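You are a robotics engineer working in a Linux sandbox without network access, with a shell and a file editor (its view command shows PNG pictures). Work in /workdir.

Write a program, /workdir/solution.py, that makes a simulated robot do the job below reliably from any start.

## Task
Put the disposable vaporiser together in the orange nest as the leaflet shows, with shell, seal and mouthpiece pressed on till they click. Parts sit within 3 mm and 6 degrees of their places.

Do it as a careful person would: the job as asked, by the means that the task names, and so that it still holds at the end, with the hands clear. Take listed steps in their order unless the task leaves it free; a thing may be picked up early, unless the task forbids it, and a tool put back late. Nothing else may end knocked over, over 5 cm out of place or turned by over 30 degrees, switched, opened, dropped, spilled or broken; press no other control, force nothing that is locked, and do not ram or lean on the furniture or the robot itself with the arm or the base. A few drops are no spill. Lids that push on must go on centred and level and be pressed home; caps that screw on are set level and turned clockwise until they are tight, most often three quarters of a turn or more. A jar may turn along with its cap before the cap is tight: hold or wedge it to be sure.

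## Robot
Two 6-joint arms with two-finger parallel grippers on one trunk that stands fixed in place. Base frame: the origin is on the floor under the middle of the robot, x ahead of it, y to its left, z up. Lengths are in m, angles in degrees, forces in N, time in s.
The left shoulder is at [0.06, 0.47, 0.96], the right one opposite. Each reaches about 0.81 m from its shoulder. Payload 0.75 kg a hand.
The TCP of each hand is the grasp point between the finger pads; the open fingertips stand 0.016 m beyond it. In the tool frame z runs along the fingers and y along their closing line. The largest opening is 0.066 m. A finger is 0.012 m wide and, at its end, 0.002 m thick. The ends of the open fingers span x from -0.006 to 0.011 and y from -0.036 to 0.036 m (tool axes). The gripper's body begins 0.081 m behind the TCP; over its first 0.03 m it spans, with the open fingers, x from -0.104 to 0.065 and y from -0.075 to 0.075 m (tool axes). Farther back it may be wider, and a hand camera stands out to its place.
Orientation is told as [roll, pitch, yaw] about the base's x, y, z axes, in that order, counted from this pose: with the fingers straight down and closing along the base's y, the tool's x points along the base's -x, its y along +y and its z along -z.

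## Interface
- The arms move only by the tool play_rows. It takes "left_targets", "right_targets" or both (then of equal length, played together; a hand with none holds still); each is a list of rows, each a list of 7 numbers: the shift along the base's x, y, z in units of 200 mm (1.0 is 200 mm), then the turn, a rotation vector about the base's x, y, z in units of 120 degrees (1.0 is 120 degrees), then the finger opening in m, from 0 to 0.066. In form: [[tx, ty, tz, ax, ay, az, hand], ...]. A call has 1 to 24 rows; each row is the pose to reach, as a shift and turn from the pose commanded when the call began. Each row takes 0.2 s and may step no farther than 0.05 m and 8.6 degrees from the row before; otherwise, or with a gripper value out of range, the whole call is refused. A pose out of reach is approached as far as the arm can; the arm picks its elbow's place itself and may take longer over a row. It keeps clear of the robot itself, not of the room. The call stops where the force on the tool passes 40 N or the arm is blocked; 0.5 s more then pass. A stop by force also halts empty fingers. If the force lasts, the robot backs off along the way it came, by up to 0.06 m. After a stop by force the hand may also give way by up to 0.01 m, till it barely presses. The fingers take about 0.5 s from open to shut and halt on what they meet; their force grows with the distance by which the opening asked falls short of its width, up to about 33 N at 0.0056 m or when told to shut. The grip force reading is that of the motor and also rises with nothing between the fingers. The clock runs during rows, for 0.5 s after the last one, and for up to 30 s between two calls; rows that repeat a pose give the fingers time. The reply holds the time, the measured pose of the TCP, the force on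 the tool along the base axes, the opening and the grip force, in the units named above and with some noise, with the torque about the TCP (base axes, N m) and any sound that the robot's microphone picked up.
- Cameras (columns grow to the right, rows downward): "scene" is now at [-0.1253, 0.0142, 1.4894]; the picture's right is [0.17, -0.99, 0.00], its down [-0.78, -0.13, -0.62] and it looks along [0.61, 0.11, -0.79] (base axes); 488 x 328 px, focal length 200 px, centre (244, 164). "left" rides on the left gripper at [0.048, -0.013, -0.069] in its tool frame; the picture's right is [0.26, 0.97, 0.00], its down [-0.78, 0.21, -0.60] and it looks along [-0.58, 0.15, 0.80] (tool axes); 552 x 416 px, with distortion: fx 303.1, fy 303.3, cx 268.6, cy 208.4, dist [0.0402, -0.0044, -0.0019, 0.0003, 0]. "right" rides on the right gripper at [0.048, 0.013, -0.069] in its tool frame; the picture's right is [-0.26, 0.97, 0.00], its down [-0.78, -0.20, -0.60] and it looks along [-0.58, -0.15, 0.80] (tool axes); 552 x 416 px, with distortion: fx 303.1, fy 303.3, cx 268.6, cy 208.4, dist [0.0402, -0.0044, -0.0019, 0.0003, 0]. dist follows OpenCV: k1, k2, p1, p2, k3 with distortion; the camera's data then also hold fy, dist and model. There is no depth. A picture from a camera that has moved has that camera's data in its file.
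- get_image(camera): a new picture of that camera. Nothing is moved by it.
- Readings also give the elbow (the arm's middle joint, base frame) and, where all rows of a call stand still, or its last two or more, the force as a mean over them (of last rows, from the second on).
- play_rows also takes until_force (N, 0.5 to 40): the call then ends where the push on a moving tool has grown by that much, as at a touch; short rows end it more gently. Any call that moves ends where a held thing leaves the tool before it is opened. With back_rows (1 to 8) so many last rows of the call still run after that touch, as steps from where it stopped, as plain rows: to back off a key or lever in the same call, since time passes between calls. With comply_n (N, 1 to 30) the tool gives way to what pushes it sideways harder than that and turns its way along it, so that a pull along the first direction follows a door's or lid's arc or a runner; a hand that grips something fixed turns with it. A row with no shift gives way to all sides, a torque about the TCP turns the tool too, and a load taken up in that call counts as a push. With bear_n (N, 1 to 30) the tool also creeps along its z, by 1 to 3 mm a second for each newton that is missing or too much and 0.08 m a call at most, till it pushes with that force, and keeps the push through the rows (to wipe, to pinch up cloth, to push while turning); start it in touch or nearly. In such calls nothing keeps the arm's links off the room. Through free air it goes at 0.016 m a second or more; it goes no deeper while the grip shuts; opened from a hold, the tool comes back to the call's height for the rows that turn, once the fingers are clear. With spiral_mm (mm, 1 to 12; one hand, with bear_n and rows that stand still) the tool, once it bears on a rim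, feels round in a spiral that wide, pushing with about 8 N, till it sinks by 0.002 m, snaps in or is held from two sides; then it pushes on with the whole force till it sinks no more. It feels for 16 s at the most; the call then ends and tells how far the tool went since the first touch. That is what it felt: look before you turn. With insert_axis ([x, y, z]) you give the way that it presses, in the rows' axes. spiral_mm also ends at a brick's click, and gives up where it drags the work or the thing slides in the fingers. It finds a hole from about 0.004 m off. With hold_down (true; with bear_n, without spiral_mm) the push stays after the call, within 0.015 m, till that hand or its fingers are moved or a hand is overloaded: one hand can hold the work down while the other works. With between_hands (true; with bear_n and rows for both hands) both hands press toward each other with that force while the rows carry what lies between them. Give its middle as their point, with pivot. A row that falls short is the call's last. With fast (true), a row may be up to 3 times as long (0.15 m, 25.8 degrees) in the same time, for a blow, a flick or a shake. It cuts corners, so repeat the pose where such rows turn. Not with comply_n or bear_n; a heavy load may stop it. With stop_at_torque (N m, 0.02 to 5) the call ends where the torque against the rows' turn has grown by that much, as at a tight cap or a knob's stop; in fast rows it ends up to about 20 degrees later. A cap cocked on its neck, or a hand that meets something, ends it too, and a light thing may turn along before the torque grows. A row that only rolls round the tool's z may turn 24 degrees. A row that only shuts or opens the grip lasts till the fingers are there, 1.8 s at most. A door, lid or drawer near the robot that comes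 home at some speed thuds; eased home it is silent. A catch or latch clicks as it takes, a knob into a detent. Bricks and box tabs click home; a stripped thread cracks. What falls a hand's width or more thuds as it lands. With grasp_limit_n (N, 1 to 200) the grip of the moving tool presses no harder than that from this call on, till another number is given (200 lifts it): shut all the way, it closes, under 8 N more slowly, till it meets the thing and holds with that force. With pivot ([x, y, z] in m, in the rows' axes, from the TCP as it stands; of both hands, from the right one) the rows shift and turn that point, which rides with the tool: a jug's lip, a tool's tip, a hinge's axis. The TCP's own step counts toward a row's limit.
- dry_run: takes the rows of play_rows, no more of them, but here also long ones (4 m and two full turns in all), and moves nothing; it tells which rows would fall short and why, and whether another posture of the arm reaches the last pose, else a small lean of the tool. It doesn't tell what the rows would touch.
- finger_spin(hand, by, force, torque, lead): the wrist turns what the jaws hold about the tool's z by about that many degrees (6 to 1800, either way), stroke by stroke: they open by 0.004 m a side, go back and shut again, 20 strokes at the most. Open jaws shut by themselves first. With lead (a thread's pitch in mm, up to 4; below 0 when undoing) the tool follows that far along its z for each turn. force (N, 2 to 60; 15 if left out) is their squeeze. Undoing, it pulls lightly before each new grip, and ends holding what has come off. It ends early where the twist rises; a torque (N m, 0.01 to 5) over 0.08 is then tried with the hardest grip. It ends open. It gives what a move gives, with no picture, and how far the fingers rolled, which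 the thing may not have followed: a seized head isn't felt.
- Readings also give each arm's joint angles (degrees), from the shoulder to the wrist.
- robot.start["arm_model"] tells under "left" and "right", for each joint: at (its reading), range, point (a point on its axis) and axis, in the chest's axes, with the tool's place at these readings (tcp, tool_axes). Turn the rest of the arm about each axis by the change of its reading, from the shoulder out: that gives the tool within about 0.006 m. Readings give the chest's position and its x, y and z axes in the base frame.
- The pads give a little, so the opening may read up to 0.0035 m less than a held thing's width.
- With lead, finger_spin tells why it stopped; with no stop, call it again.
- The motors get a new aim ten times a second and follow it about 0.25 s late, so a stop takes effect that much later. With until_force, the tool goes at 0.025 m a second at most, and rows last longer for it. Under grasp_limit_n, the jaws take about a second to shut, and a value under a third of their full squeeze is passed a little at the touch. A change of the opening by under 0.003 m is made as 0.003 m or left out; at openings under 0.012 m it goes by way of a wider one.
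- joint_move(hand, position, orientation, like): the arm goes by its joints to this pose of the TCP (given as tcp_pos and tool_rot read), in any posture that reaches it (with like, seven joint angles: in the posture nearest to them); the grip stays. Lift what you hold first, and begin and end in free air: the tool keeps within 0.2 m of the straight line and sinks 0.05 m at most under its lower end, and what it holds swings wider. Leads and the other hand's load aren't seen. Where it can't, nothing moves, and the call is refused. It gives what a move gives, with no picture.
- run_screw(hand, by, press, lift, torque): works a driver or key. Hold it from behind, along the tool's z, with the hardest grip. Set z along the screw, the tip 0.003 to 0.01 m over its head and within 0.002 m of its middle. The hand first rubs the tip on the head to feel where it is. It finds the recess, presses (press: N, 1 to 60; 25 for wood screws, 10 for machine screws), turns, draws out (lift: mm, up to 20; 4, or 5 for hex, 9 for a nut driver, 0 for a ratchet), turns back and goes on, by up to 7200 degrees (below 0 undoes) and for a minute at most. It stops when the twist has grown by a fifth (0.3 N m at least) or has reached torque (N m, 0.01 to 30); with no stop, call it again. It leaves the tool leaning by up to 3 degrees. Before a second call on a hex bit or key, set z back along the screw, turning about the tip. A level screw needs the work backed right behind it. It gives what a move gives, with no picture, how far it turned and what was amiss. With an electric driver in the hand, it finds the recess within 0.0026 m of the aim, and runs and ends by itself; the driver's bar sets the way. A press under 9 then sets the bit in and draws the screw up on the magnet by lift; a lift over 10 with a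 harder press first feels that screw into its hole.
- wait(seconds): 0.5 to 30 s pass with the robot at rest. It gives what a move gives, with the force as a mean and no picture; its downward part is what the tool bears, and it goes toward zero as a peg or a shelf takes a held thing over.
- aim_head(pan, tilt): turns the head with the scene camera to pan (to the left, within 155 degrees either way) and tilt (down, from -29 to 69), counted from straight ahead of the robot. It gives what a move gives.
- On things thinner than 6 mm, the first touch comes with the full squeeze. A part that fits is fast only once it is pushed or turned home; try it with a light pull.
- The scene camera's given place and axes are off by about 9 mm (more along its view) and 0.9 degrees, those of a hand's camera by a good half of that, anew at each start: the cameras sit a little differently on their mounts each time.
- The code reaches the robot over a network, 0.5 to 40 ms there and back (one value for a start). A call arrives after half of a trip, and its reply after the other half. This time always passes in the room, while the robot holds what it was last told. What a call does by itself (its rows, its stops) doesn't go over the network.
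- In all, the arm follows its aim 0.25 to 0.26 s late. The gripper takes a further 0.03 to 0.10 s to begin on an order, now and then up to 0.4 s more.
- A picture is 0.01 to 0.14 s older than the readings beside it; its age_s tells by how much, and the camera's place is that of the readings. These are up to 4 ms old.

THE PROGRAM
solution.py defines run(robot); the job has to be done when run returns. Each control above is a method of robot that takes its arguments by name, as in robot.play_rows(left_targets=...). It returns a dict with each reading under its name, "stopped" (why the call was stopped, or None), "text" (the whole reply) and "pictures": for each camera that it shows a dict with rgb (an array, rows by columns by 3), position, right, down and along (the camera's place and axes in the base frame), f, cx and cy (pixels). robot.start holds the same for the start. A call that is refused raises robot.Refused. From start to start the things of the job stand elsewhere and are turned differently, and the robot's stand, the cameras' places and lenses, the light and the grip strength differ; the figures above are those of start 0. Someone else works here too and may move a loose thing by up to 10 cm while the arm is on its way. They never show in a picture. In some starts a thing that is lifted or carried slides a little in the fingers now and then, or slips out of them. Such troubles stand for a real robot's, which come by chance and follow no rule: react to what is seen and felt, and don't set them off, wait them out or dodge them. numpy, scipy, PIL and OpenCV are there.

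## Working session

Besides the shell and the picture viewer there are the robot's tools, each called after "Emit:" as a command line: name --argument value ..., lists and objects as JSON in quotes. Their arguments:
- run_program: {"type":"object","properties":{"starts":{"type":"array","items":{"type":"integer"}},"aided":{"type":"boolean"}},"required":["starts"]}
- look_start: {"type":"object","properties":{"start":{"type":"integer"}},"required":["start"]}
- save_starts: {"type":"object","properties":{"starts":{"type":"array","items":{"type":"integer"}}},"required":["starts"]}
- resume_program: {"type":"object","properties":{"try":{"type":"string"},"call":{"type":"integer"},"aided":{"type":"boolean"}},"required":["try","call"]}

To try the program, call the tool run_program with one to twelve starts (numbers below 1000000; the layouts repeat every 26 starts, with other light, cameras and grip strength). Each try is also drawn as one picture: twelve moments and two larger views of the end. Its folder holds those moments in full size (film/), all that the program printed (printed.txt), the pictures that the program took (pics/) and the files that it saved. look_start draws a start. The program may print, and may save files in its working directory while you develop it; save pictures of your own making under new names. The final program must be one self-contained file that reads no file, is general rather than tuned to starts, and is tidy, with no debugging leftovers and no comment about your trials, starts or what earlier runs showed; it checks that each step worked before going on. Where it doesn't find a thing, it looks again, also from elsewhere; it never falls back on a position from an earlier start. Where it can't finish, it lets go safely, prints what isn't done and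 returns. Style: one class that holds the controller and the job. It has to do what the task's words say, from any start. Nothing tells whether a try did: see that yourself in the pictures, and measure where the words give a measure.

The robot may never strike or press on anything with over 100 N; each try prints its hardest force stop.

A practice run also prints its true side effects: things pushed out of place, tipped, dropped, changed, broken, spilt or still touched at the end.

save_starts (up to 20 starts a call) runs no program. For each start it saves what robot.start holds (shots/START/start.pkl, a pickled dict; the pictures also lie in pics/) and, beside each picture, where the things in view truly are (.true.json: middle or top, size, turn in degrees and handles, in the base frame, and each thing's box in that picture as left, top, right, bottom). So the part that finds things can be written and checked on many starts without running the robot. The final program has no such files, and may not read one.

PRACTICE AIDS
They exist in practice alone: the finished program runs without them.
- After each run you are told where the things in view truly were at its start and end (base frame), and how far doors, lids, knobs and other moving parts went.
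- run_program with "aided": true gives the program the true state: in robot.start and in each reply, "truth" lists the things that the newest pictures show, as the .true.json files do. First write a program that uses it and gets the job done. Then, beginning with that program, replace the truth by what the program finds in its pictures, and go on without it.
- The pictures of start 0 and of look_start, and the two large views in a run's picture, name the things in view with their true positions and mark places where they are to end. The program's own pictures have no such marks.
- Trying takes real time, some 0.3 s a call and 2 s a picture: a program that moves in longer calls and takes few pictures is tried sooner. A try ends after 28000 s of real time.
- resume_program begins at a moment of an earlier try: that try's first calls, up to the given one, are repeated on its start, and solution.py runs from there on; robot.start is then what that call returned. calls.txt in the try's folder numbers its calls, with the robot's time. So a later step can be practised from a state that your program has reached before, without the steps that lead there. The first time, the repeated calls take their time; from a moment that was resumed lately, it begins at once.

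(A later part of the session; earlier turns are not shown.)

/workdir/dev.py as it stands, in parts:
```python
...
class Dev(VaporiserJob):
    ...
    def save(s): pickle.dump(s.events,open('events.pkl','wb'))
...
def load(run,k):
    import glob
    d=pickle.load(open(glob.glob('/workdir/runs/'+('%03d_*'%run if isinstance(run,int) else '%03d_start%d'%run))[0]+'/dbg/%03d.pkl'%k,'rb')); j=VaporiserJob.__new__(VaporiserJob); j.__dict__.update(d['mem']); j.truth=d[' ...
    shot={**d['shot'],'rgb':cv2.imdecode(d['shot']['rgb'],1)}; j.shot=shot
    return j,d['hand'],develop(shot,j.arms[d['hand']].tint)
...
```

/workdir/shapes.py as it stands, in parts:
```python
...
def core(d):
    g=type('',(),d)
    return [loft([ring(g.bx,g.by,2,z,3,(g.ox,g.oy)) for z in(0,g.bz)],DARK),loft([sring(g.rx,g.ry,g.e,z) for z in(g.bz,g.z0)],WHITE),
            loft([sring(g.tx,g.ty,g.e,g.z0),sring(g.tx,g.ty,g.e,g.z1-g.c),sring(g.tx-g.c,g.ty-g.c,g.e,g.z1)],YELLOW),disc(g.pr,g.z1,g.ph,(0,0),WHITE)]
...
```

Emit:
run_program --starts '[52024,52025,78000,78001,78002,78003,78004,78005,78006,78007,78008,78009]'

```text
start 52024: the program ran to its end; ended at 829 s after 409 calls; force stops 0; side effects: none; picture: runs/042_start52024/film.png
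truly, at the start (base frame, m): end cap middle [0.476, 0.182, 0.768], turned 88.0 degrees; filled core middle [0.42, 0.21, 0.806], turned -90.0 degrees; teal shell middle [0.305, 0.111, 0.772], turned -146.0 degrees; top seal middle [0.278, 0.288, 0.771], turned 2.0 degrees; mouthpiece middle [0.364, -0.13, 0.771], turned -155.0 degrees; belt start key middle [0.54, -0.022, 0.825], slid to -0.0 (shut 0.0, open 0.005); belt stop key middle [0.54, -0.085, 0.825], slid to -0.0 (shut 0.0, open 0.005); counter zero key middle [0.54, -0.148, 0.825], slid to -0.0 (shut 0.0, open 0.005); emergency stop middle [0.533, -0.225, 0.843], slid to -0.0 (shut 0.0, open 0.009); reject bin middle [0.61, 0.15, 0.802], turned -90.0 degrees; top right parts cabinet drawer middle [0.725, 0.324, 0.929], slid to 0.0 (shut 0.0, open 0.125); top third parts cabinet drawer middle [0.725, 0.421, 0.929], slid to 0.0 (shut 0.0, open 0.125); middle right parts cabinet drawer middle [0.725, 0.324, 0.858], slid to 0.0 (shut 0.0, open 0.125); main switch of the belt middle [0.648, -0.022, 0.825], turned to 90.0 degrees (shut 0.0, open 90.0); middle third parts cabinet drawer middle [0.725, 0.421, 0.858], slid to 0.0 (shut 0.0, open 0.125); belt speed dial middle [0.648, -0.098, 0.825], turned to 70.0 degrees (shut 0.0, open 140.0)
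truly, at the end (base frame, m): end cap middle [0.43, 0.08, 0.774], turned -91.0 degrees; teal shell middle [0.43, 0.08, 0.811], turned 89.0 degrees; mouthpiece middle [0.43, 0.08, 0.868], turned 89.0 degrees; test key middle [0.519, -0.397, 0.81], slid to -0.0 (shut 0.0, open 0.005); tester power switch middle [0.573, -0.397, 0.81], turned to 90.0 degrees (shut 0.0, open 90.0); emergency stop middle [0.533, -0.225, 0.843], slid to -0.0 (shut 0.0, open 0.009); top third parts cabinet drawer middle [0.725, 0.421, 0.929], slid to 0.0 (shut 0.0, open 0.125); call lamp switch middle [0.648, -0.25, 0.825], turned to 0.0 degrees (shut 0.0, open 90.0); top second parts cabinet drawer middle [0.725, 0.518, 0.929], slid to 0.0 (shut 0.0, open 0.125); top right parts cabinet drawer middle [0.725, 0.324, 0.929], slid to 0.0 (shut 0.0, open 0.125)
truly, parts that move: belt start key slides from 0 (shut) to 5 (open) mm: -0 at the start, -0 to -0 on the way, -0 at the end; belt stop key slides from 0 (shut) to 5 (open) mm: -0 at the start, -0 to -0 on the way, -0 at the end; counter zero key slides from 0 (shut) to 5 (open) mm: -0 at the start, -0 to -0 on the way, -0 at the end; emergency stop slides from 0 (shut) to 9 (open) mm: -0 at the start, -0 to -0 on the way, -0 at the end; top right parts cabinet drawer slides from 0 (shut) to 125 (open) mm: 0 at the start, 0 to 0 on the way, 0 at the end; top third parts cabinet drawer slides from 0 (shut) to 125 (open) mm: 0 at the start, 0 to 0 on the way, 0 at the end; middle right parts cabinet drawer slides from 0 (shut) to 125 (open) mm: 0 at the start, 0 to 0 on the way, 0 at the end; main switch of the belt turns from 0 (shut) to 90 (open) degrees: 90 at the start, 90 to 90 on the way, 90 at the end
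The vaporiser is put together.

start 52025: the program ran to its end; ended at 899 s after 423 calls; force stops 0; side effects: none; picture: runs/042_start52025/film.png
truly, at the start (base frame, m): end cap middle [0.395, 0.059, 0.768], turned -20.0 degrees; filled core middle [0.47, 0.06, 0.806], turned -90.0 degrees; teal shell middle [0.418, -0.167, 0.772], turned -9.0 degrees; top seal middle [0.41, -0.001, 0.771], turned 100.0 degrees; mouthpiece middle [0.525, -0.232, 0.772], turned 107.0 degrees; reject bin middle [0.66, 0.0, 0.802], turned -90.0 degrees; belt start key middle [0.59, -0.172, 0.825], slid to -0.0 (shut 0.0, open 0.005); belt stop key middle [0.59, -0.235, 0.825], slid to -0.0 (shut 0.0, open 0.005); counter zero key middle [0.59, -0.298, 0.825], slid to -0.0 (shut 0.0, open 0.005)
truly, at the end (base frame, m): end cap middle [0.48, -0.07, 0.774], turned -90.0 degrees; teal shell middle [0.48, -0.07, 0.811], turned 90.0 degrees; top seal middle [0.48, -0.07, 0.853], turned -89.0 degrees; mouthpiece middle [0.48, -0.07, 0.868], turned 91.0 degrees; emergency stop middle [0.583, -0.375, 0.843], slid to -0.0 (shut 0.0, open 0.009); test key middle [0.569, -0.547, 0.81], slid to -0.0 (shut 0.0, open 0.005); counter zero key middle [0.59, -0.298, 0.825], slid to -0.0 (shut 0.0, open 0.005); tester power switch middle [0.623, -0.547, 0.81], turned to 90.0 degrees (shut 0.0, open 90.0)
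truly, parts that move: belt start key slides from 0 (shut) to 5 (open) mm: -0 at the start, -0 to -0 on the way, -0 at the end; belt stop key slides from 0 (shut) to 5 (open) mm: -0 at the start, -0 to -0 on the way, -0 at the end; counter zero key slides from 0 (shut) to 5 (open) mm: -0 at the start, -0 to -0 on the way, -0 at the end; emergency stop slides from 0 (shut) to 9 (open) mm: -0 at the start, -0 to -0 on the way, -0 at the end; test key slides from 0 (shut) to 5 (open) mm: -0 at the start, -0 to -0 on the way, -0 at the end; tester power switch turns from 0 (shut) to 90 (open) degrees: 90 at the start, 90 to 90 on the way, 90 at the end; call lamp switch turns from 0 (shut) to 90 (open) degrees: 0 at the start, 0 to 0 on the way, 0 at the end; top third parts cabinet drawer slides from 0 (shut) to 125 (open) mm: 0 at the start, 0 to 0 on the way, 0 at the end
The vaporiser is put together.

start 78000: the program ran to its end; ended at 793 s after 383 calls; force stops 0; side effects: none; picture: runs/042_start78000/film.png
truly, at the start (base frame, m): end cap middle [0.358, 0.033, 0.768], turned -46.0 degrees; filled core middle [0.52, 0.26, 0.806], turned -90.0 degrees; teal shell middle [0.44, 0.055, 0.772], turned 127.0 degrees; top seal middle [0.426, 0.169, 0.771], turned 45.0 degrees; mouthpiece middle [0.544, -0.091, 0.771], turned -144.0 degrees; counter zero key middle [0.64, -0.098, 0.825], slid to -0.0 (shut 0.0, open 0.005); belt stop key middle [0.64, -0.035, 0.825], slid to -0.0 (shut 0.0, open 0.005); emergency stop middle [0.633, -0.175, 0.843], slid to -0.0 (shut 0.0, open 0.009); belt start key middle [0.64, 0.028, 0.825], slid to -0.0 (shut 0.0, open 0.005); reject bin middle [0.71, 0.2, 0.802], turned -90.0 degrees; belt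 speed dial middle [0.748, -0.048, 0.825], turned to 70.0 degrees (shut 0.0, open 140.0); bench lamp switch middle [0.748, -0.124, 0.825], turned to 90.0 degrees (shut 0.0, open 90.0); top right parts cabinet drawer middle [0.825, 0.374, 0.929], slid to 0.0 (shut 0.0, open 0.125); main switch of the belt middle [0.748, 0.028, 0.825], turned to 90.0 degrees (shut 0.0, open 90.0); call lamp switch middle [0.748, -0.2, 0.825], turned to 0.0 degrees (shut 0.0, open 90.0); top third parts cabinet drawer middle [0.825, 0.471, 0.929], slid to 0.0 (shut 0.0, open 0.125)
truly, at the end (base frame, m): end cap middle [0.53, 0.13, 0.774], turned 90.0 degrees; teal shell middle [0.53, 0.13, 0.811], turned 90.0 degrees; mouthpiece middle [0.53, 0.13, 0.868], turned 90.0 degrees; test key middle [0.619, -0.347, 0.81], slid to -0.0 (shut 0.0, open 0.005); tester power switch middle [0.673, -0.347, 0.81], turned to 90.0 degrees (shut 0.0, open 90.0)
truly, parts that move: counter zero key slides from 0 (shut) to 5 (open) mm: -0 at the start, -0 to -0 on the way, -0 at the end; belt stop key slides from 0 (shut) to 5 (open) mm: -0 at the start, -0 to -0 on the way, -0 at the end; emergency stop slides from 0 (shut) to 9 (open) mm: -0 at the start, -0 to -0 on the way, -0 at the end; belt start key slides from 0 (shut) to 5 (open) mm: -0 at the start, -0 to -0 on the way, -0 at the end; belt speed dial turns from 0 (shut) to 140 (open) degrees: 70 at the start, 70 to 70 on the way, 70 at the end; bench lamp switch turns from 0 (shut) to 90 (open) degrees: 90 at the start, 90 to 90 on the way, 90 at the end; top right parts cabinet drawer slides from 0 (shut) to 125 (open) mm: 0 at the start, 0 to 0 on the way, 0 at the end; main switch of the belt turns from 0 (shut) to 90 (open) degrees: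 90 at the start, 90 to 90 on the way, 90 at the end
The vaporiser is put together.

start 78001: the program ran to its end; ended at 790 s after 368 calls; force stops 0; side effects: none; picture: runs/042_start78001/film.png
truly, at the start (base frame, m): end cap middle [0.451, 0.314, 0.768], turned -175.0 degrees; filled core middle [0.42, 0.21, 0.806], turned -90.0 degrees; teal shell middle [0.346, 0.04, 0.772], turned 106.0 degrees; top seal middle [0.453, -0.033, 0.771], turned -63.0 degrees; mouthpiece middle [0.396, -0.235, 0.771], turned -121.0 degrees; belt stop key middle [0.54, -0.085, 0.825], slid to -0.0 (shut 0.0, open 0.005); belt start key middle [0.54, -0.022, 0.825], slid to -0.0 (shut 0.0, open 0.005); counter zero key middle [0.54, -0.148, 0.825], slid to -0.0 (shut 0.0, open 0.005); emergency stop middle [0.533, -0.225, 0.843], slid to -0.0 (shut 0.0, open 0.009); main switch of the belt middle [0.648, -0.022, 0.825], turned to 90.0 degrees (shut 0.0, open 90.0); belt speed dial middle [0.648, -0.098, 0.825], turned to 70.0 degrees (shut 0.0, open 140.0); reject bin middle [0.61, 0.15, 0.802], turned -90.0 degrees; bench lamp switch middle [0.648, -0.174, 0.825], turned to 90.0 degrees (shut 0.0, open 90.0); top right parts cabinet drawer middle [0.725, 0.324, 0.929], slid to 0.0 (shut 0.0, open 0.125); call lamp switch middle [0.648, -0.25, 0.825], turned to 0.0 degrees (shut 0.0, open 90.0); middle right parts cabinet drawer middle [0.725, 0.324, 0.858], slid to 0.0 (shut 0.0, open 0.125)
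truly, at the end (base frame, m): end cap middle [0.43, 0.08, 0.774], turned 91.0 degrees; teal shell middle [0.43, 0.08, 0.811], turned 90.0 degrees; mouthpiece middle [0.43, 0.08, 0.868], turned 90.0 degrees; test key middle [0.519, -0.397, 0.81], slid to -0.0 (shut 0.0, open 0.005); tester power switch middle [0.573, -0.397, 0.81], turned to 90.0 degrees (shut 0.0, open 90.0); emergency stop middle [0.533, -0.225, 0.843], slid to -0.0 (shut 0.0, open 0.009); counter zero key middle [0.54, -0.148, 0.825], slid to -0.0 (shut 0.0, open 0.005); top third parts cabinet drawer middle [0.725, 0.421, 0.929], slid to 0.0 (shut 0.0, open 0.125); call lamp switch middle [0.648, -0.25, 0.825], turned to 0.0 degrees (shut 0.0, open 90.0)
truly, parts that move: belt stop key slides from 0 (shut) to 5 (open) mm: -0 at the start, -0 to -0 on the way, -0 at the end; belt start key slides from 0 (shut) to 5 (open) mm: -0 at the start, -0 to -0 on the way, -0 at the end; counter zero key slides from 0 (shut) to 5 (open) mm: -0 at the start, -0 to -0 on the way, -0 at the end; emergency stop slides from 0 (shut) to 9 (open) mm: -0 at the start, -0 to -0 on the way, -0 at the end; main switch of the belt turns from 0 (shut) to 90 (open) degrees: 90 at the start, 90 to 90 on the way, 90 at the end; belt speed dial turns from 0 (shut) to 140 (open) degrees: 70 at the start, 70 to 70 on the way, 70 at the end; bench lamp switch turns from 0 (shut) to 90 (open) degrees: 90 at the start, 90 to 90 on the way, 90 at the end; top right parts cabinet drawer slides from 0 (shut) to 125 (open) mm: 0 at the start, 0 to 0 on the way, 0 at the end
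The vaporiser is put together.

start 78002: the program ran to its end; ended at 796 s after 364 calls; force stops 0; side effects: none; picture: runs/042_start78002/film.png
truly, at the start (base frame, m): end cap middle [0.444, -0.048, 0.768], turned -42.0 degrees; filled core middle [0.42, 0.21, 0.806], turned -90.0 degrees; teal shell middle [0.421, -0.166, 0.772], turned 140.0 degrees; top seal middle [0.304, 0.145, 0.771], turned -20.0 degrees; mouthpiece middle [0.285, 0.024, 0.771], turned 160.0 degrees; belt stop key middle [0.54, -0.085, 0.825], slid to -0.0 (shut 0.0, open 0.005); counter zero key middle [0.54, -0.148, 0.825], slid to -0.0 (shut 0.0, open 0.005); emergency stop middle [0.533, -0.225, 0.843], slid to -0.0 (shut 0.0, open 0.009); belt start key middle [0.54, -0.022, 0.825], slid to -0.0 (shut 0.0, open 0.005); reject bin middle [0.61, 0.15, 0.802], turned -90.0 degrees; belt speed dial middle [0.648, -0.098, 0.825], turned to 70.0 degrees (shut 0.0, open 140.0); bench lamp switch middle [0.648, -0.174, 0.825], turned to 90.0 degrees (shut 0.0, open 90.0); main switch of the belt middle [0.648, -0.022, 0.825], turned to 90.0 degrees (shut 0.0, open 90.0); top right parts cabinet drawer middle [0.725, 0.324, 0.929], slid to 0.0 (shut 0.0, open 0.125); call lamp switch middle [0.648, -0.25, 0.825], turned to 0.0 degrees (shut 0.0, open 90.0); test key middle [0.519, -0.397, 0.81], slid to -0.0 (shut 0.0, open 0.005)
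truly, at the end (base frame, m): end cap middle [0.43, 0.08, 0.774], turned -91.0 degrees; teal shell middle [0.43, 0.08, 0.811], turned 90.0 degrees; mouthpiece middle [0.43, 0.08, 0.868], turned 90.0 degrees; test key middle [0.519, -0.397, 0.81], slid to -0.0 (shut 0.0, open 0.005); tester power switch middle [0.573, -0.397, 0.81], turned to 90.0 degrees (shut 0.0, open 90.0); emergency stop middle [0.533, -0.225, 0.843], slid to -0.0 (shut 0.0, open 0.009); top third parts cabinet drawer middle [0.725, 0.421, 0.929], slid to 0.0 (shut 0.0, open 0.125); call lamp switch middle [0.648, -0.25, 0.825], turned to 0.0 degrees (shut 0.0, open 90.0); top right parts cabinet drawer middle [0.725, 0.324, 0.929], slid to 0.0 (shut 0.0, open 0.125)
truly, parts that move: belt stop key slides from 0 (shut) to 5 (open) mm: -0 at the start, -0 to -0 on the way, -0 at the end; counter zero key slides from 0 (shut) to 5 (open) mm: -0 at the start, -0 to -0 on the way, -0 at the end; emergency stop slides from 0 (shut) to 9 (open) mm: -0 at the start, -0 to -0 on the way, -0 at the end; belt start key slides from 0 (shut) to 5 (open) mm: -0 at the start, -0 to -0 on the way, -0 at the end; belt speed dial turns from 0 (shut) to 140 (open) degrees: 70 at the start, 70 to 70 on the way, 70 at the end; bench lamp switch turns from 0 (shut) to 90 (open) degrees: 90 at the start, 90 to 90 on the way, 90 at the end; main switch of the belt turns from 0 (shut) to 90 (open) degrees: 90 at the start, 90 to 90 on the way, 90 at the end; top right parts cabinet drawer slides from 0 (shut) to 125 (open) mm: 0 at the start, 0 to 0 on the way, 0 at the end
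The vaporiser is put together.

start 78003: the program ran to its end; ended at 802 s after 387 calls; force stops 0; side effects: none; picture: runs/042_start78003/film.png
truly, at the start (base frame, m): end cap middle [0.299, 0.034, 0.768], turned 73.0 degrees; filled core middle [0.42, 0.21, 0.806], turned -90.0 degrees; teal shell middle [0.439, -0.101, 0.772], turned 48.0 degrees; top seal middle [0.324, 0.141, 0.771], turned -108.0 degrees; mouthpiece middle [0.346, -0.131, 0.771], turned -15.0 degrees; belt stop key middle [0.54, -0.085, 0.825], slid to -0.0 (shut 0.0, open 0.005); belt start key middle [0.54, -0.022, 0.825], slid to -0.0 (shut 0.0, open 0.005); counter zero key middle [0.54, -0.148, 0.825], slid to -0.0 (shut 0.0, open 0.005); emergency stop middle [0.533, -0.225, 0.843], slid to -0.0 (shut 0.0, open 0.009); belt speed dial middle [0.648, -0.098, 0.825], turned to 70.0 degrees (shut 0.0, open 140.0); main switch of the belt middle [0.648, -0.022, 0.825], turned to 90.0 degrees (shut 0.0, open 90.0); bench lamp switch middle [0.648, -0.174, 0.825], turned to 90.0 degrees (shut 0.0, open 90.0); reject bin middle [0.61, 0.15, 0.802], turned -90.0 degrees; call lamp switch middle [0.648, -0.25, 0.825], turned to 0.0 degrees (shut 0.0, open 90.0)
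truly, at the end (base frame, m): end cap middle [0.43, 0.08, 0.774], turned 90.0 degrees; teal shell middle [0.43, 0.08, 0.811], turned 90.0 degrees; mouthpiece middle [0.43, 0.08, 0.868], turned 90.0 degrees; test key middle [0.519, -0.397, 0.81], slid to -0.0 (shut 0.0, open 0.005); tester power switch middle [0.573, -0.397, 0.81], turned to 90.0 degrees (shut 0.0, open 90.0); emergency stop middle [0.533, -0.225, 0.843], slid to -0.0 (shut 0.0, open 0.009); counter zero key middle [0.54, -0.148, 0.825], slid to -0.0 (shut 0.0, open 0.005); top third parts cabinet drawer middle [0.725, 0.421, 0.929], slid to 0.0 (shut 0.0, open 0.125); call lamp switch middle [0.648, -0.25, 0.825], turned to 0.0 degrees (shut 0.0, open 90.0)
truly, parts that move: belt stop key slides from 0 (shut) to 5 (open) mm: -0 at the start, -0 to -0 on the way, -0 at the end; belt start key slides from 0 (shut) to 5 (open) mm: -0 at the start, -0 to -0 on the way, -0 at the end; counter zero key slides from 0 (shut) to 5 (open) mm: -0 at the start, -0 to -0 on the way, -0 at the end; emergency stop slides from 0 (shut) to 9 (open) mm: -0 at the start, -0 to -0 on the way, -0 at the end; belt speed dial turns from 0 (shut) to 140 (open) degrees: 70 at the start, 70 to 70 on the way, 70 at the end; main switch of the belt turns from 0 (shut) to 90 (open) degrees: 90 at the start, 90 to 90 on the way, 90 at the end; bench lamp switch turns from 0 (shut) to 90 (open) degrees: 90 at the start, 90 to 90 on the way, 90 at the end; call lamp switch turns from 0 (shut) to 90 (open) degrees: 0 at the start, 0 to 0 on the way, 0 at the end
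The vaporiser is put together.

start 78004: the program ran to its end; ended at 795 s after 377 calls; force stops 0; side effects: none; picture: runs/042_start78004/film.png
truly, at the start (base frame, m): end cap middle [0.367, 0.092, 0.768], turned -52.0 degrees; filled core middle [0.42, 0.26, 0.806], turned -90.0 degrees; teal shell middle [0.45, -0.055, 0.772], turned -27.0 degrees; top seal middle [0.291, 0.001, 0.771], turned -102.0 degrees; mouthpiece middle [0.377, -0.164, 0.771], turned 116.0 degrees; emergency stop middle [0.533, -0.175, 0.843], slid to -0.0 (shut 0.0, open 0.009); counter zero key middle [0.54, -0.098, 0.825], slid to -0.0 (shut 0.0, open 0.005); bench lamp switch middle [0.648, -0.124, 0.825], turned to 90.0 degrees (shut 0.0, open 90.0); call lamp switch middle [0.648, -0.2, 0.825], turned to 0.0 degrees (shut 0.0, open 90.0); tester power switch middle [0.573, -0.347, 0.81], turned to 90.0 degrees (shut 0.0, open 90.0); belt speed dial middle [0.648, -0.048, 0.825], turned to 70.0 degrees (shut 0.0, open 140.0); main switch of the belt middle [0.648, 0.028, 0.825], turned to 90.0 degrees (shut 0.0, open 90.0); reject bin middle [0.61, 0.2, 0.802], turned -90.0 degrees; top right parts cabinet drawer middle [0.725, 0.374, 0.929], slid to 0.0 (shut 0.0, open 0.125); middle right parts cabinet drawer middle [0.725, 0.374, 0.858], slid to 0.0 (shut 0.0, open 0.125)
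truly, at the end (base frame, m): end cap middle [0.43, 0.13, 0.774], turned -90.0 degrees; teal shell middle [0.43, 0.13, 0.811], turned 90.0 degrees; mouthpiece middle [0.43, 0.13, 0.868], turned 90.0 degrees; test key middle [0.519, -0.347, 0.81], slid to -0.0 (shut 0.0, open 0.005); tester power switch middle [0.573, -0.347, 0.81], turned to 90.0 degrees (shut 0.0, open 90.0); emergency stop middle [0.533, -0.175, 0.843], slid to -0.0 (shut 0.0, open 0.009); top right parts cabinet drawer middle [0.725, 0.374, 0.929], slid to 0.0 (shut 0.0, open 0.125); top third parts cabinet drawer middle [0.725, 0.471, 0.929], slid to 0.0 (shut 0.0, open 0.125)
truly, parts that move: emergency stop slides from 0 (shut) to 9 (open) mm: -0 at the start, -0 to -0 on the way, -0 at the end; counter zero key slides from 0 (shut) to 5 (open) mm: -0 at the start, -0 to -0 on the way, -0 at the end; bench lamp switch turns from 0 (shut) to 90 (open) degrees: 90 at the start, 90 to 90 on the way, 90 at the end; call lamp switch turns from 0 (shut) to 90 (open) degrees: 0 at the start, 0 to 0 on the way, 0 at the end; tester power switch turns from 0 (shut) to 90 (open) degrees: 90 at the start, 90 to 90 on the way, 90 at the end; belt speed dial turns from 0 (shut) to 140 (open) degrees: 70 at the start, 70 to 70 on the way, 70 at the end; main switch of the belt turns from 0 (shut) to 90 (open) degrees: 90 at the start, 90 to 90 on the way, 90 at the end; top right parts cabinet drawer slides from 0 (shut) to 125 (open) mm: 0 at the start, 0 to 0 on the way, 0 at the end
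The vaporiser is put together.

start 78005: the program ran to its end; ended at 742 s after 355 calls; force stops 0; side effects: none; picture: runs/042_start78005/film.png
truly, at the start (base frame, m): end cap middle [0.544, 0.288, 0.768], turned -154.0 degrees; filled core middle [0.42, 0.21, 0.806], turned -90.0 degrees; teal shell middle [0.433, -0.098, 0.772], turned 40.0 degrees; top seal middle [0.282, -0.01, 0.771], turned 167.0 degrees; mouthpiece middle [0.365, 0.13, 0.771], turned -75.0 degrees; belt stop key middle [0.54, -0.085, 0.825], slid to -0.0 (shut 0.0, open 0.005); belt start key middle [0.54, -0.022, 0.825], slid to -0.0 (shut 0.0, open 0.005); counter zero key middle [0.54, -0.148, 0.825], slid to -0.0 (shut 0.0, open 0.005); emergency stop middle [0.533, -0.225, 0.843], slid to -0.0 (shut 0.0, open 0.009); main switch of the belt middle [0.648, -0.022, 0.825], turned to 90.0 degrees (shut 0.0, open 90.0); belt speed dial middle [0.648, -0.098, 0.825], turned to 70.0 degrees (shut 0.0, open 140.0); bench lamp switch middle [0.648, -0.174, 0.825], turned to 90.0 degrees (shut 0.0, open 90.0); top right parts cabinet drawer middle [0.725, 0.324, 0.929], slid to 0.0 (shut 0.0, open 0.125); call lamp switch middle [0.648, -0.25, 0.825], turned to 0.0 degrees (shut 0.0, open 90.0); reject bin middle [0.61, 0.15, 0.802], turned -90.0 degrees; top third parts cabinet drawer middle [0.725, 0.421, 0.929], slid to 0.0 (shut 0.0, open 0.125)
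truly, at the end (base frame, m): end cap middle [0.43, 0.08, 0.774], turned -91.0 degrees; teal shell middle [0.43, 0.08, 0.811], turned 90.0 degrees; mouthpiece middle [0.43, 0.08, 0.868], turned 90.0 degrees; test key middle [0.519, -0.397, 0.81], slid to -0.0 (shut 0.0, open 0.005); tester power switch middle [0.573, -0.397, 0.81], turned to 90.0 degrees (shut 0.0, open 90.0); emergency stop middle [0.533, -0.225, 0.843], slid to -0.0 (shut 0.0, open 0.009); top third parts cabinet drawer middle [0.725, 0.421, 0.929], slid to 0.0 (shut 0.0, open 0.125); call lamp switch middle [0.648, -0.25, 0.825], turned to 0.0 degrees (shut 0.0, open 90.0)
truly, parts that move: belt stop key slides from 0 (shut) to 5 (open) mm: -0 at the start, -0 to -0 on the way, -0 at the end; belt start key slides from 0 (shut) to 5 (open) mm: -0 at the start, -0 to -0 on the way, -0 at the end; counter zero key slides from 0 (shut) to 5 (open) mm: -0 at the start, -0 to -0 on the way, -0 at the end; emergency stop slides from 0 (shut) to 9 (open) mm: -0 at the start, -0 to -0 on the way, -0 at the end; main switch of the belt turns from 0 (shut) to 90 (open) degrees: 90 at the start, 90 to 90 on the way, 90 at the end; belt speed dial turns from 0 (shut) to 140 (open) degrees: 70 at the start, 70 to 70 on the way, 70 at the end; bench lamp switch turns from 0 (shut) to 90 (open) degrees: 90 at the start, 90 to 90 on the way, 90 at the end; top right parts cabinet drawer slides from 0 (shut) to 125 (open) mm: 0 at the start, 0 to 0 on the way, 0 at the end
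The vaporiser is put together.

start 78006: the program ran to its end; ended at 862 s after 407 calls; force stops 0; side effects: none; picture: runs/042_start78006/film.png
truly, at the start (base frame, m): end cap middle [0.461, 0.007, 0.768], turned -151.0 degrees; filled core middle [0.42, 0.21, 0.806], turned -90.0 degrees; teal shell middle [0.428, -0.101, 0.772], turned -136.0 degrees; top seal middle [0.285, -0.219, 0.771], turned 44.0 degrees; mouthpiece middle [0.318, 0.147, 0.771], turned 79.0 degrees; belt stop key middle [0.54, -0.085, 0.825], slid to -0.0 (shut 0.0, open 0.005); counter zero key middle [0.54, -0.148, 0.825], slid to -0.0 (shut 0.0, open 0.005); belt start key middle [0.54, -0.022, 0.825], slid to -0.0 (shut 0.0, open 0.005); emergency stop middle [0.533, -0.225, 0.843], slid to -0.0 (shut 0.0, open 0.009); reject bin middle [0.61, 0.15, 0.802], turned -90.0 degrees; top right parts cabinet drawer middle [0.725, 0.324, 0.929], slid to 0.0 (shut 0.0, open 0.125); belt speed dial middle [0.648, -0.098, 0.825], turned to 70.0 degrees (shut 0.0, open 140.0); main switch of the belt middle [0.648, -0.022, 0.825], turned to 90.0 degrees (shut 0.0, open 90.0); bench lamp switch middle [0.648, -0.174, 0.825], turned to 90.0 degrees (shut 0.0, open 90.0); middle right parts cabinet drawer middle [0.725, 0.324, 0.858], slid to 0.0 (shut 0.0, open 0.125); top third parts cabinet drawer middle [0.725, 0.421, 0.929], slid to 0.0 (shut 0.0, open 0.125)
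truly, at the end (base frame, m): end cap middle [0.43, 0.08, 0.774], turned -90.0 degrees; teal shell middle [0.43, 0.08, 0.811], turned 90.0 degrees; mouthpiece middle [0.43, 0.08, 0.868], turned 90.0 degrees; test key middle [0.519, -0.397, 0.81], slid to -0.0 (shut 0.0, open 0.005); tester power switch middle [0.573, -0.397, 0.81], turned to 90.0 degrees (shut 0.0, open 90.0); emergency stop middle [0.533, -0.225, 0.843], slid to -0.0 (shut 0.0, open 0.009); top third parts cabinet drawer middle [0.725, 0.421, 0.929], slid to 0.0 (shut 0.0, open 0.125); call lamp switch middle [0.648, -0.25, 0.825], turned to 0.0 degrees (shut 0.0, open 90.0); top right parts cabinet drawer middle [0.725, 0.324, 0.929], slid to 0.0 (shut 0.0, open 0.125); top second parts cabinet drawer middle [0.725, 0.518, 0.929], slid to 0.0 (shut 0.0, open 0.125)
truly, parts that move: belt stop key slides from 0 (shut) to 5 (open) mm: -0 at the start, -0 to -0 on the way, -0 at the end; counter zero key slides from 0 (shut) to 5 (open) mm: -0 at the start, -0 to -0 on the way, -0 at the end; belt start key slides from 0 (shut) to 5 (open) mm: -0 at the start, -0 to -0 on the way, -0 at the end; emergency stop slides from 0 (shut) to 9 (open) mm: -0 at the start, -0 to -0 on the way, -0 at the end; top right parts cabinet drawer slides from 0 (shut) to 125 (open) mm: 0 at the start, 0 to 0 on the way, 0 at the end; belt speed dial turns from 0 (shut) to 140 (open) degrees: 70 at the start, 70 to 70 on the way, 70 at the end; main switch of the belt turns from 0 (shut) to 90 (open) degrees: 90 at the start, 90 to 90 on the way, 90 at the end; bench lamp switch turns from 0 (shut) to 90 (open) degrees: 90 at the start, 90 to 90 on the way, 90 at the end
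The vaporiser is put together.

start 78007: the program ran to its end; ended at 734 s after 363 calls; force stops 0; side effects: none; picture: runs/042_start78007/film.png
truly, at the start (base frame, m): end cap middle [0.369, -0.076, 0.768], turned 161.0 degrees; filled core middle [0.47, 0.16, 0.806], turned -90.0 degrees; teal shell middle [0.458, -0.124, 0.772], turned 13.0 degrees; top seal middle [0.389, 0.14, 0.771], turned -16.0 degrees; mouthpiece middle [0.376, 0.08, 0.771], turned -130.0 degrees; belt start key middle [0.59, -0.072, 0.825], slid to -0.0 (shut 0.0, open 0.005); belt stop key middle [0.59, -0.135, 0.825], slid to -0.0 (shut 0.0, open 0.005); counter zero key middle [0.59, -0.198, 0.825], slid to -0.0 (shut 0.0, open 0.005); emergency stop middle [0.583, -0.275, 0.843], slid to -0.0 (shut 0.0, open 0.009); main switch of the belt middle [0.698, -0.072, 0.825], turned to 90.0 degrees (shut 0.0, open 90.0); belt speed dial middle [0.698, -0.148, 0.825], turned to 70.0 degrees (shut 0.0, open 140.0); reject bin middle [0.66, 0.1, 0.802], turned -90.0 degrees; bench lamp switch middle [0.698, -0.224, 0.825], turned to 90.0 degrees (shut 0.0, open 90.0); call lamp switch middle [0.698, -0.3, 0.825], turned to 0.0 degrees (shut 0.0, open 90.0)
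truly, at the end (base frame, m): end cap middle [0.48, 0.03, 0.774], turned 90.0 degrees; teal shell middle [0.48, 0.03, 0.811], turned 90.0 degrees; mouthpiece middle [0.48, 0.03, 0.868], turned 90.0 degrees; test key middle [0.569, -0.447, 0.81], slid to -0.0 (shut 0.0, open 0.005); emergency stop middle [0.583, -0.275, 0.843], slid to -0.0 (shut 0.0, open 0.009); tester power switch middle [0.623, -0.447, 0.81], turned to 90.0 degrees (shut 0.0, open 90.0)
truly, parts that move: belt start key slides from 0 (shut) to 5 (open) mm: -0 at the start, -0 to -0 on the way, -0 at the end; belt stop key slides from 0 (shut) to 5 (open) mm: -0 at the start, -0 to -0 on the way, -0 at the end; counter zero key slides from 0 (shut) to 5 (open) mm: -0 at the start, -0 to -0 on the way, -0 at the end; emergency stop slides from 0 (shut) to 9 (open) mm: -0 at the start, -0 to -0 on the way, -0 at the end; main switch of the belt turns from 0 (shut) to 90 (open) degrees: 90 at the start, 90 to 90 on the way, 90 at the end; belt speed dial turns from 0 (shut) to 140 (open) degrees: 70 at the start, 70 to 70 on the way, 70 at the end; bench lamp switch turns from 0 (shut) to 90 (open) degrees: 90 at the start, 90 to 90 on the way, 90 at the end; call lamp switch turns from 0 (shut) to 90 (open) degrees: 0 at the start, 0 to 0 on the way, 0 at the end
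The vaporiser is put together.

start 78008: the program ran to its end; ended at 818 s after 386 calls; force stops 0; side effects: none; picture: runs/042_start78008/film.png
truly, at the start (base frame, m): end cap middle [0.249, 0.029, 0.768], turned -88.0 degrees; filled core middle [0.42, 0.21, 0.806], turned -90.0 degrees; teal shell middle [0.343, 0.11, 0.772], turned -43.0 degrees; top seal middle [0.401, -0.114, 0.771], turned -139.0 degrees; mouthpiece middle [0.359, -0.023, 0.771], turned -53.0 degrees; belt stop key middle [0.54, -0.085, 0.825], slid to -0.0 (shut 0.0, open 0.005); counter zero key middle [0.54, -0.148, 0.825], slid to -0.0 (shut 0.0, open 0.005); belt start key middle [0.54, -0.022, 0.825], slid to -0.0 (shut 0.0, open 0.005); emergency stop middle [0.533, -0.225, 0.843], slid to -0.0 (shut 0.0, open 0.009); reject bin middle [0.61, 0.15, 0.802], turned -90.0 degrees; belt speed dial middle [0.648, -0.098, 0.825], turned to 70.0 degrees (shut 0.0, open 140.0); main switch of the belt middle [0.648, -0.022, 0.825], turned to 90.0 degrees (shut 0.0, open 90.0); bench lamp switch middle [0.648, -0.174, 0.825], turned to 90.0 degrees (shut 0.0, open 90.0); top right parts cabinet drawer middle [0.725, 0.324, 0.929], slid to 0.0 (shut 0.0, open 0.125); call lamp switch middle [0.648, -0.25, 0.825], turned to 0.0 degrees (shut 0.0, open 90.0); middle right parts cabinet drawer middle [0.725, 0.324, 0.858], slid to 0.0 (shut 0.0, open 0.125)
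truly, at the end (base frame, m): end cap middle [0.43, 0.08, 0.774], turned -90.0 degrees; teal shell middle [0.43, 0.08, 0.811], turned 90.0 degrees; mouthpiece middle [0.43, 0.08, 0.868], turned 90.0 degrees; test key middle [0.519, -0.397, 0.81], slid to -0.0 (shut 0.0, open 0.005); tester power switch middle [0.573, -0.397, 0.81], turned to 90.0 degrees (shut 0.0, open 90.0); emergency stop middle [0.533, -0.225, 0.843], slid to -0.0 (shut 0.0, open 0.009); top third parts cabinet drawer middle [0.725, 0.421, 0.929], slid to 0.0 (shut 0.0, open 0.125); call lamp switch middle [0.648, -0.25, 0.825], turned to 0.0 degrees (shut 0.0, open 90.0)
truly, parts that move: belt stop key slides from 0 (shut) to 5 (open) mm: -0 at the start, -0 to -0 on the way, -0 at the end; counter zero key slides from 0 (shut) to 5 (open) mm: -0 at the start, -0 to -0 on the way, -0 at the end; belt start key slides from 0 (shut) to 5 (open) mm: -0 at the start, -0 to -0 on the way, -0 at the end; emergency stop slides from 0 (shut) to 9 (open) mm: -0 at the start, -0 to -0 on the way, -0 at the end; belt speed dial turns from 0 (shut) to 140 (open) degrees: 70 at the start, 70 to 70 on the way, 70 at the end; main switch of the belt turns from 0 (shut) to 90 (open) degrees: 90 at the start, 90 to 90 on the way, 90 at the end; bench lamp switch turns from 0 (shut) to 90 (open) degrees: 90 at the start, 90 to 90 on the way, 90 at the end; top right parts cabinet drawer slides from 0 (shut) to 125 (open) mm: 0 at the start, 0 to 0 on the way, 0 at the end
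The vaporiser is put together.

start 78009: the program ran to its end; ended at 797 s after 383 calls; force stops 0; side effects: none; picture: runs/042_start78009/film.png
truly, at the start (base frame, m): end cap middle [0.362, 0.008, 0.768], turned -152.0 degrees; filled core middle [0.42, 0.21, 0.806], turned -90.0 degrees; teal shell middle [0.391, -0.162, 0.772], turned 63.0 degrees; top seal middle [0.35, 0.108, 0.771], turned 146.0 degrees; mouthpiece middle [0.369, -0.069, 0.771], turned -136.0 degrees; top right parts cabinet drawer middle [0.725, 0.324, 0.929], slid to 0.0 (shut 0.0, open 0.125); reject bin middle [0.61, 0.15, 0.802], turned -90.0 degrees; emergency stop middle [0.533, -0.225, 0.843], slid to -0.0 (shut 0.0, open 0.009); counter zero key middle [0.54, -0.148, 0.825], slid to -0.0 (shut 0.0, open 0.005); belt stop key middle [0.54, -0.085, 0.825], slid to -0.0 (shut 0.0, open 0.005); middle right parts cabinet drawer middle [0.725, 0.324, 0.858], slid to 0.0 (shut 0.0, open 0.125); top third parts cabinet drawer middle [0.725, 0.421, 0.929], slid to 0.0 (shut 0.0, open 0.125); belt start key middle [0.54, -0.022, 0.825], slid to -0.0 (shut 0.0, open 0.005); middle third parts cabinet drawer middle [0.725, 0.421, 0.858], slid to 0.0 (shut 0.0, open 0.125); bottom right parts cabinet drawer middle [0.725, 0.324, 0.788], slid to 0.0 (shut 0.0, open 0.125); top second parts cabinet drawer middle [0.725, 0.519, 0.929], slid to 0.0 (shut 0.0, open 0.125)
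truly, at the end (base frame, m): end cap middle [0.43, 0.08, 0.774], turned 90.0 degrees; teal shell middle [0.43, 0.08, 0.811], turned 90.0 degrees; mouthpiece middle [0.43, 0.08, 0.868], turned 90.0 degrees; test key middle [0.519, -0.397, 0.81], slid to -0.0 (shut 0.0, open 0.005); tester power switch middle [0.573, -0.397, 0.81], turned to 90.0 degrees (shut 0.0, open 90.0); emergency stop middle [0.533, -0.225, 0.843], slid to -0.0 (shut 0.0, open 0.009); top third parts cabinet drawer middle [0.725, 0.421, 0.929], slid to 0.0 (shut 0.0, open 0.125); call lamp switch middle [0.648, -0.25, 0.825], turned to 0.0 degrees (shut 0.0, open 90.0)
truly, parts that move: top right parts cabinet drawer slides from 0 (shut) to 125 (open) mm: 0 at the start, 0 to 0 on the way, 0 at the end; emergency stop slides from 0 (shut) to 9 (open) mm: -0 at the start, -0 to -0 on the way, -0 at the end; counter zero key slides from 0 (shut) to 5 (open) mm: -0 at the start, -0 to -0 on the way, -0 at the end; belt stop key slides from 0 (shut) to 5 (open) mm: -0 at the start, -0 to -0 on the way, -0 at the end; middle right parts cabinet drawer slides from 0 (shut) to 125 (open) mm: 0 at the start, 0 to 0 on the way, 0 at the end; top third parts cabinet drawer slides from 0 (shut) to 125 (open) mm: 0 at the start, 0 to 0 on the way, 0 at the end; belt start key slides from 0 (shut) to 5 (open) mm: -0 at the start, -0 to -0 on the way, -0 at the end; middle third parts cabinet drawer slides from 0 (shut) to 125 (open) mm: 0 at the start, 0 to 0 on the way, 0 at the end
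The vaporiser is put together.
```

```bash
cd /workdir; md5sum solution.py final_c.py; for d in runs/042_*; do echo $d joint_moves: $(grep -n joint_move $d/calls.txt | cut -d: -f1) pics $(ls $d/pics/*.png | wc -l); done; head -5 runs/042_start78000/calls.txt | cut -c1-200; ls runs/042_start78000 runs/042_start78000/film; cat up.py; python -c "
from PIL import Image
i=Image.open('runs/042_start78006/film.png'); print(i.size); i.thumbnail((1200,1200)); i.save('v/a.png')"
```

```text
dffa691345ed3e41e23b377b6192c793  solution.py
dffa691345ed3e41e23b377b6192c793  final_c.py
runs/042_start52024 joint_moves: 1 2 pics 97
runs/042_start52025 joint_moves: 1 2 pics 99
runs/042_start78000 joint_moves: 1 2 pics 91
runs/042_start78001 joint_moves: 1 2 pics 89
runs/042_start78002 joint_moves: 1 2 pics 91
runs/042_start78003 joint_moves: 1 2 pics 93
runs/042_start78004 joint_moves: 1 2 pics 91
runs/042_start78005 joint_moves: 1 2 pics 85
runs/042_start78006 joint_moves: 1 2 pics 97
runs/042_start78007 joint_moves: 1 2 pics 87
runs/042_start78008 joint_moves: 1 2 pics 92
runs/042_start78009 joint_moves: 1 2 pics 91
1 0.8 s joint_move
2 1.5 s joint_move
3 5.3 s play_rows
4 10.7 s play_rows
5 12.7 s play_rows
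runs/042_start78000:
calls.txt
film
film.png
pics
printed.txt
solution.py

runs/042_start78000/film:
00_0s.png
01_27s.png
02_68s.png
03_101s.png
04_130s.png
05_180s.png
06_260s.png
07_324s.png
08_406s.png
09_500s.png
10_697s.png
11_793s.png
# up.py run start from to : pictures of an unaided try by call number
import glob,cv2,numpy as np,os,sys
d='runs/%03d_start%d/'%(int(sys.argv[1]),int(sys.argv[2])); a,b=int(sys.argv[3]),int(sys.argv[4])
calls=[int(l.split()[0]) for l in open(d+'calls.txt') if 'get_image' in l]
P=sorted(glob.glob(d+'pics/*.png'),key=lambda f:int(os.path.basename(f).split('_')[0])); P=P[len(P)-len(calls):]
sel=[(c,p) for c,p in zip(calls,P) if a<=c<=b]; cols=3 if len(sel)<=9 else 4; s=1200/cols/552
print([(c,os.path.basename(p)) for c,p in sel]); ims=[]
for c,p in sel:
    im=cv2.resize(cv2.imread(p),None,fx=s,fy=s,interpolation=cv2.INTER_AREA); cv2.putText(im,str(c),(4,16),0,.6,(0,255,255),2); ims.append(im)
while len(ims)%cols: ims.append(ims[0]*0)
cv2.imwrite('v/a.png',np.vstack([np.hstack(ims[i:i+cols]) for i in range(0,len(ims),cols)]))
(1280, 1000)
```

View /workdir/v/a.png

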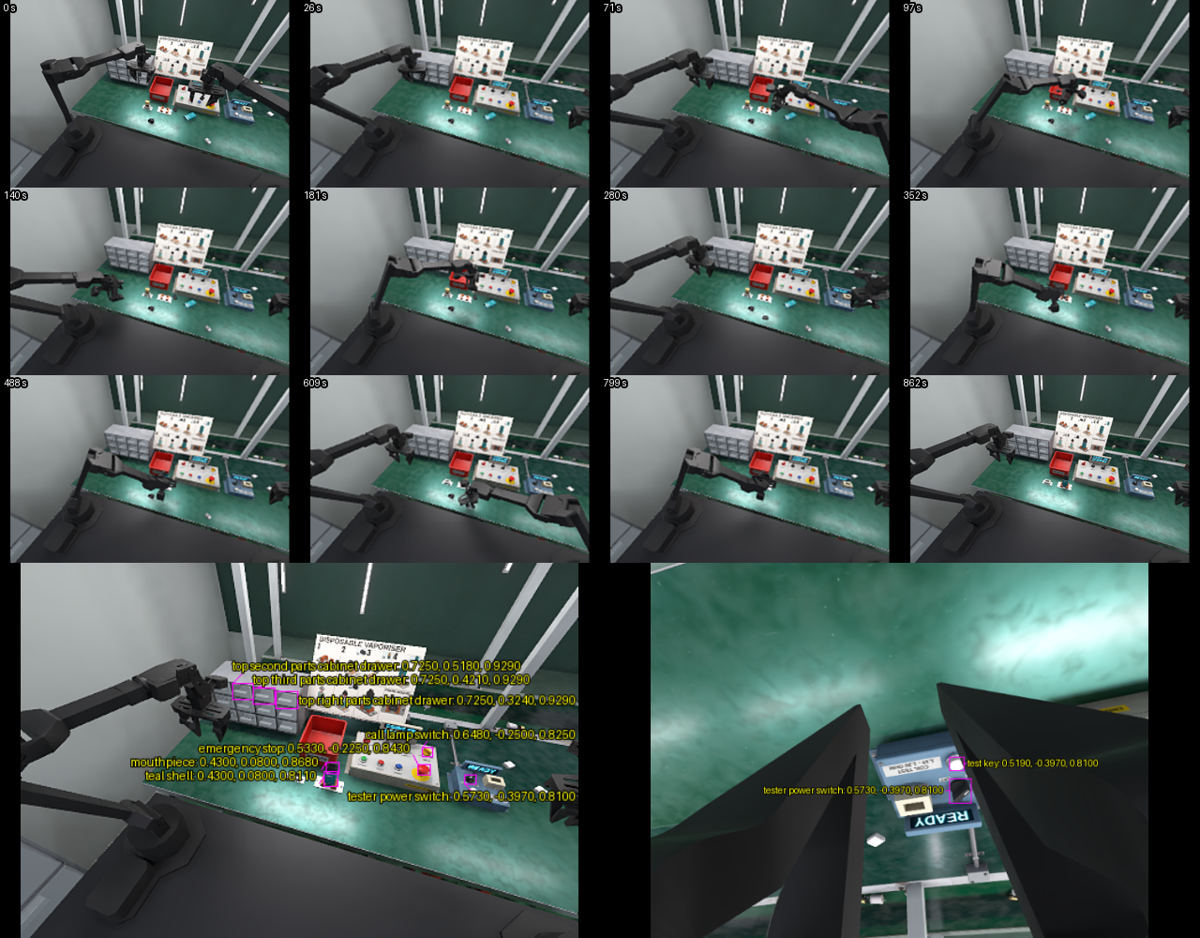

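```bash
cd /workdir; cat > cs.py <<'E'
import glob,cv2,numpy as np,os,sys
ims=[]
for d in sorted(glob.glob('runs/%03d_*'%int(sys.argv[1]))):
    P=sorted(glob.glob(d+'/pics/*.png'),key=lambda f:int(os.path.basename(f).split('_')[0]))
    im=cv2.imread(P[-1]); im=cv2.resize(im[40:416,110:486],(300,300),interpolation=cv2.INTER_AREA); cv2.putText(im,d.split('start')[1],(4,16),0,.6,(0,255,255),2); ims.append(im)
while len(ims)%4: ims.append(ims[0]*0)
cv2.imwrite('v/a.png',np.vstack([np.hstack(ims[i:i+4]) for i in range(0,len(ims),4)]))
E
python cs.py 42
```

```text
(no output)
```

View /workdir/v/a.png

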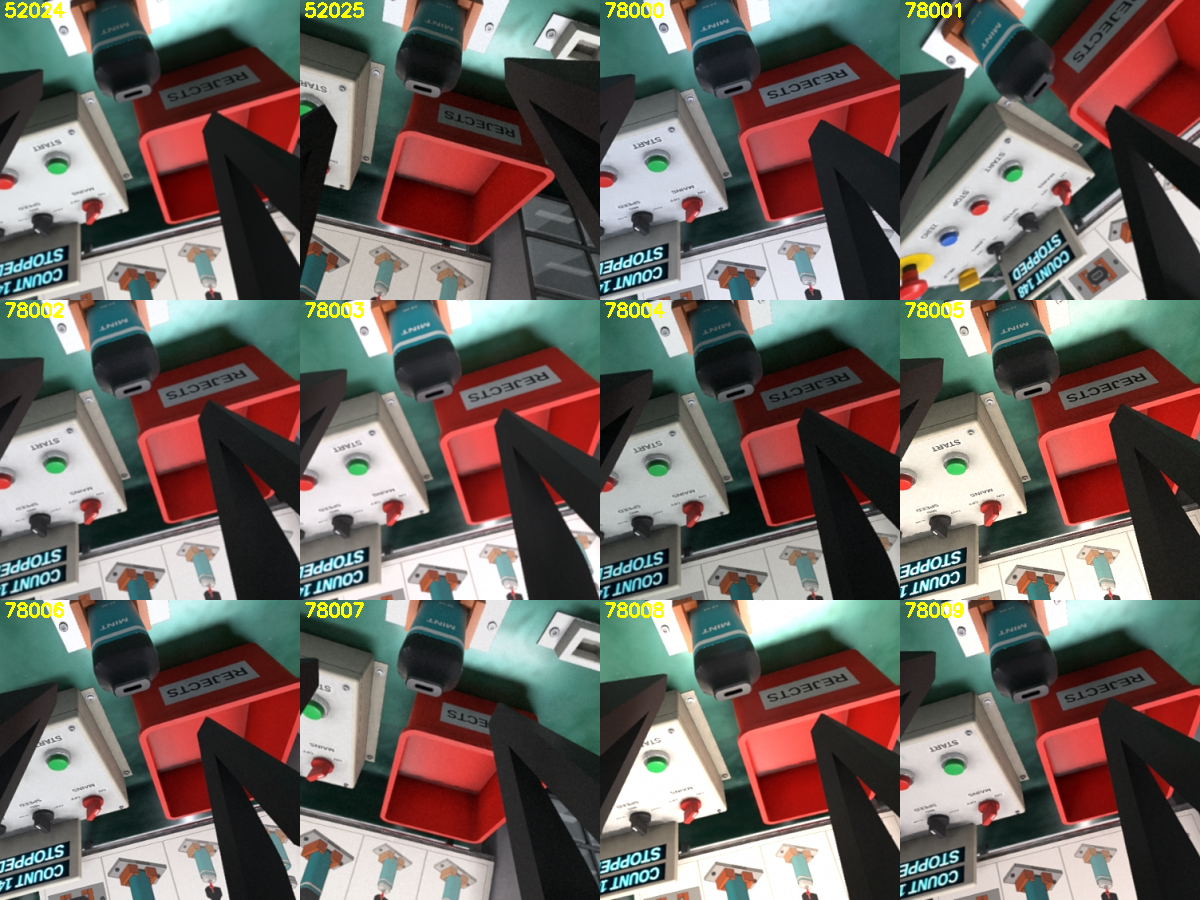

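```bash
cd /workdir; cat > cs2.py <<'E'
import glob,cv2,numpy as np,os,sys,json
rows=[]
for d in sorted(glob.glob('runs/%03d_*'%int(sys.argv[1]))):
    P=sorted(glob.glob(d+'/pics/*.png'),key=lambda f:int(os.path.basename(f).split('_')[0]))
    calls=[l.split() for l in open(d+'/calls.txt')]
    J=[json.load(open(p[:-4]+'.json')) for p in P]
    pos=np.array([j['position'] for j in J]); al=np.array([j['along'] for j in J]); sight=al*.97-np.array([j['down'] for j in J])*.24
    aim=pos+.15*sight; e=aim-aim[-1]
    near=np.flatnonzero((np.hypot(e[:,0],e[:,1])<.012)&(sight@sight[-1]>.95))
    seal=[k for k in near if -.021<e[k,2]<-.008]; core=[k for k in near if -.066<e[k,2]<-.046]
    o=[]
    for k in(core[0] if core else None,seal[-1] if seal else None):
        im=cv2.imread(P[k])[20:240,175:365] if k is not None else np.zeros((220,190,3),np.uint8); im=np.ascontiguousarray(im); cv2.putText(im,d.split('start')[1],(2,212),0,.5,(0,255,255),1); o.append(im)
    rows.append(np.hstack(o))
while len(rows)%3: rows.append(rows[0]*0)
cv2.imwrite('v/a.png',np.vstack([np.hstack(rows[i:i+3]) for i in range(0,len(rows),3)]))
E
python cs2.py 42
```

```text
(no output)
```

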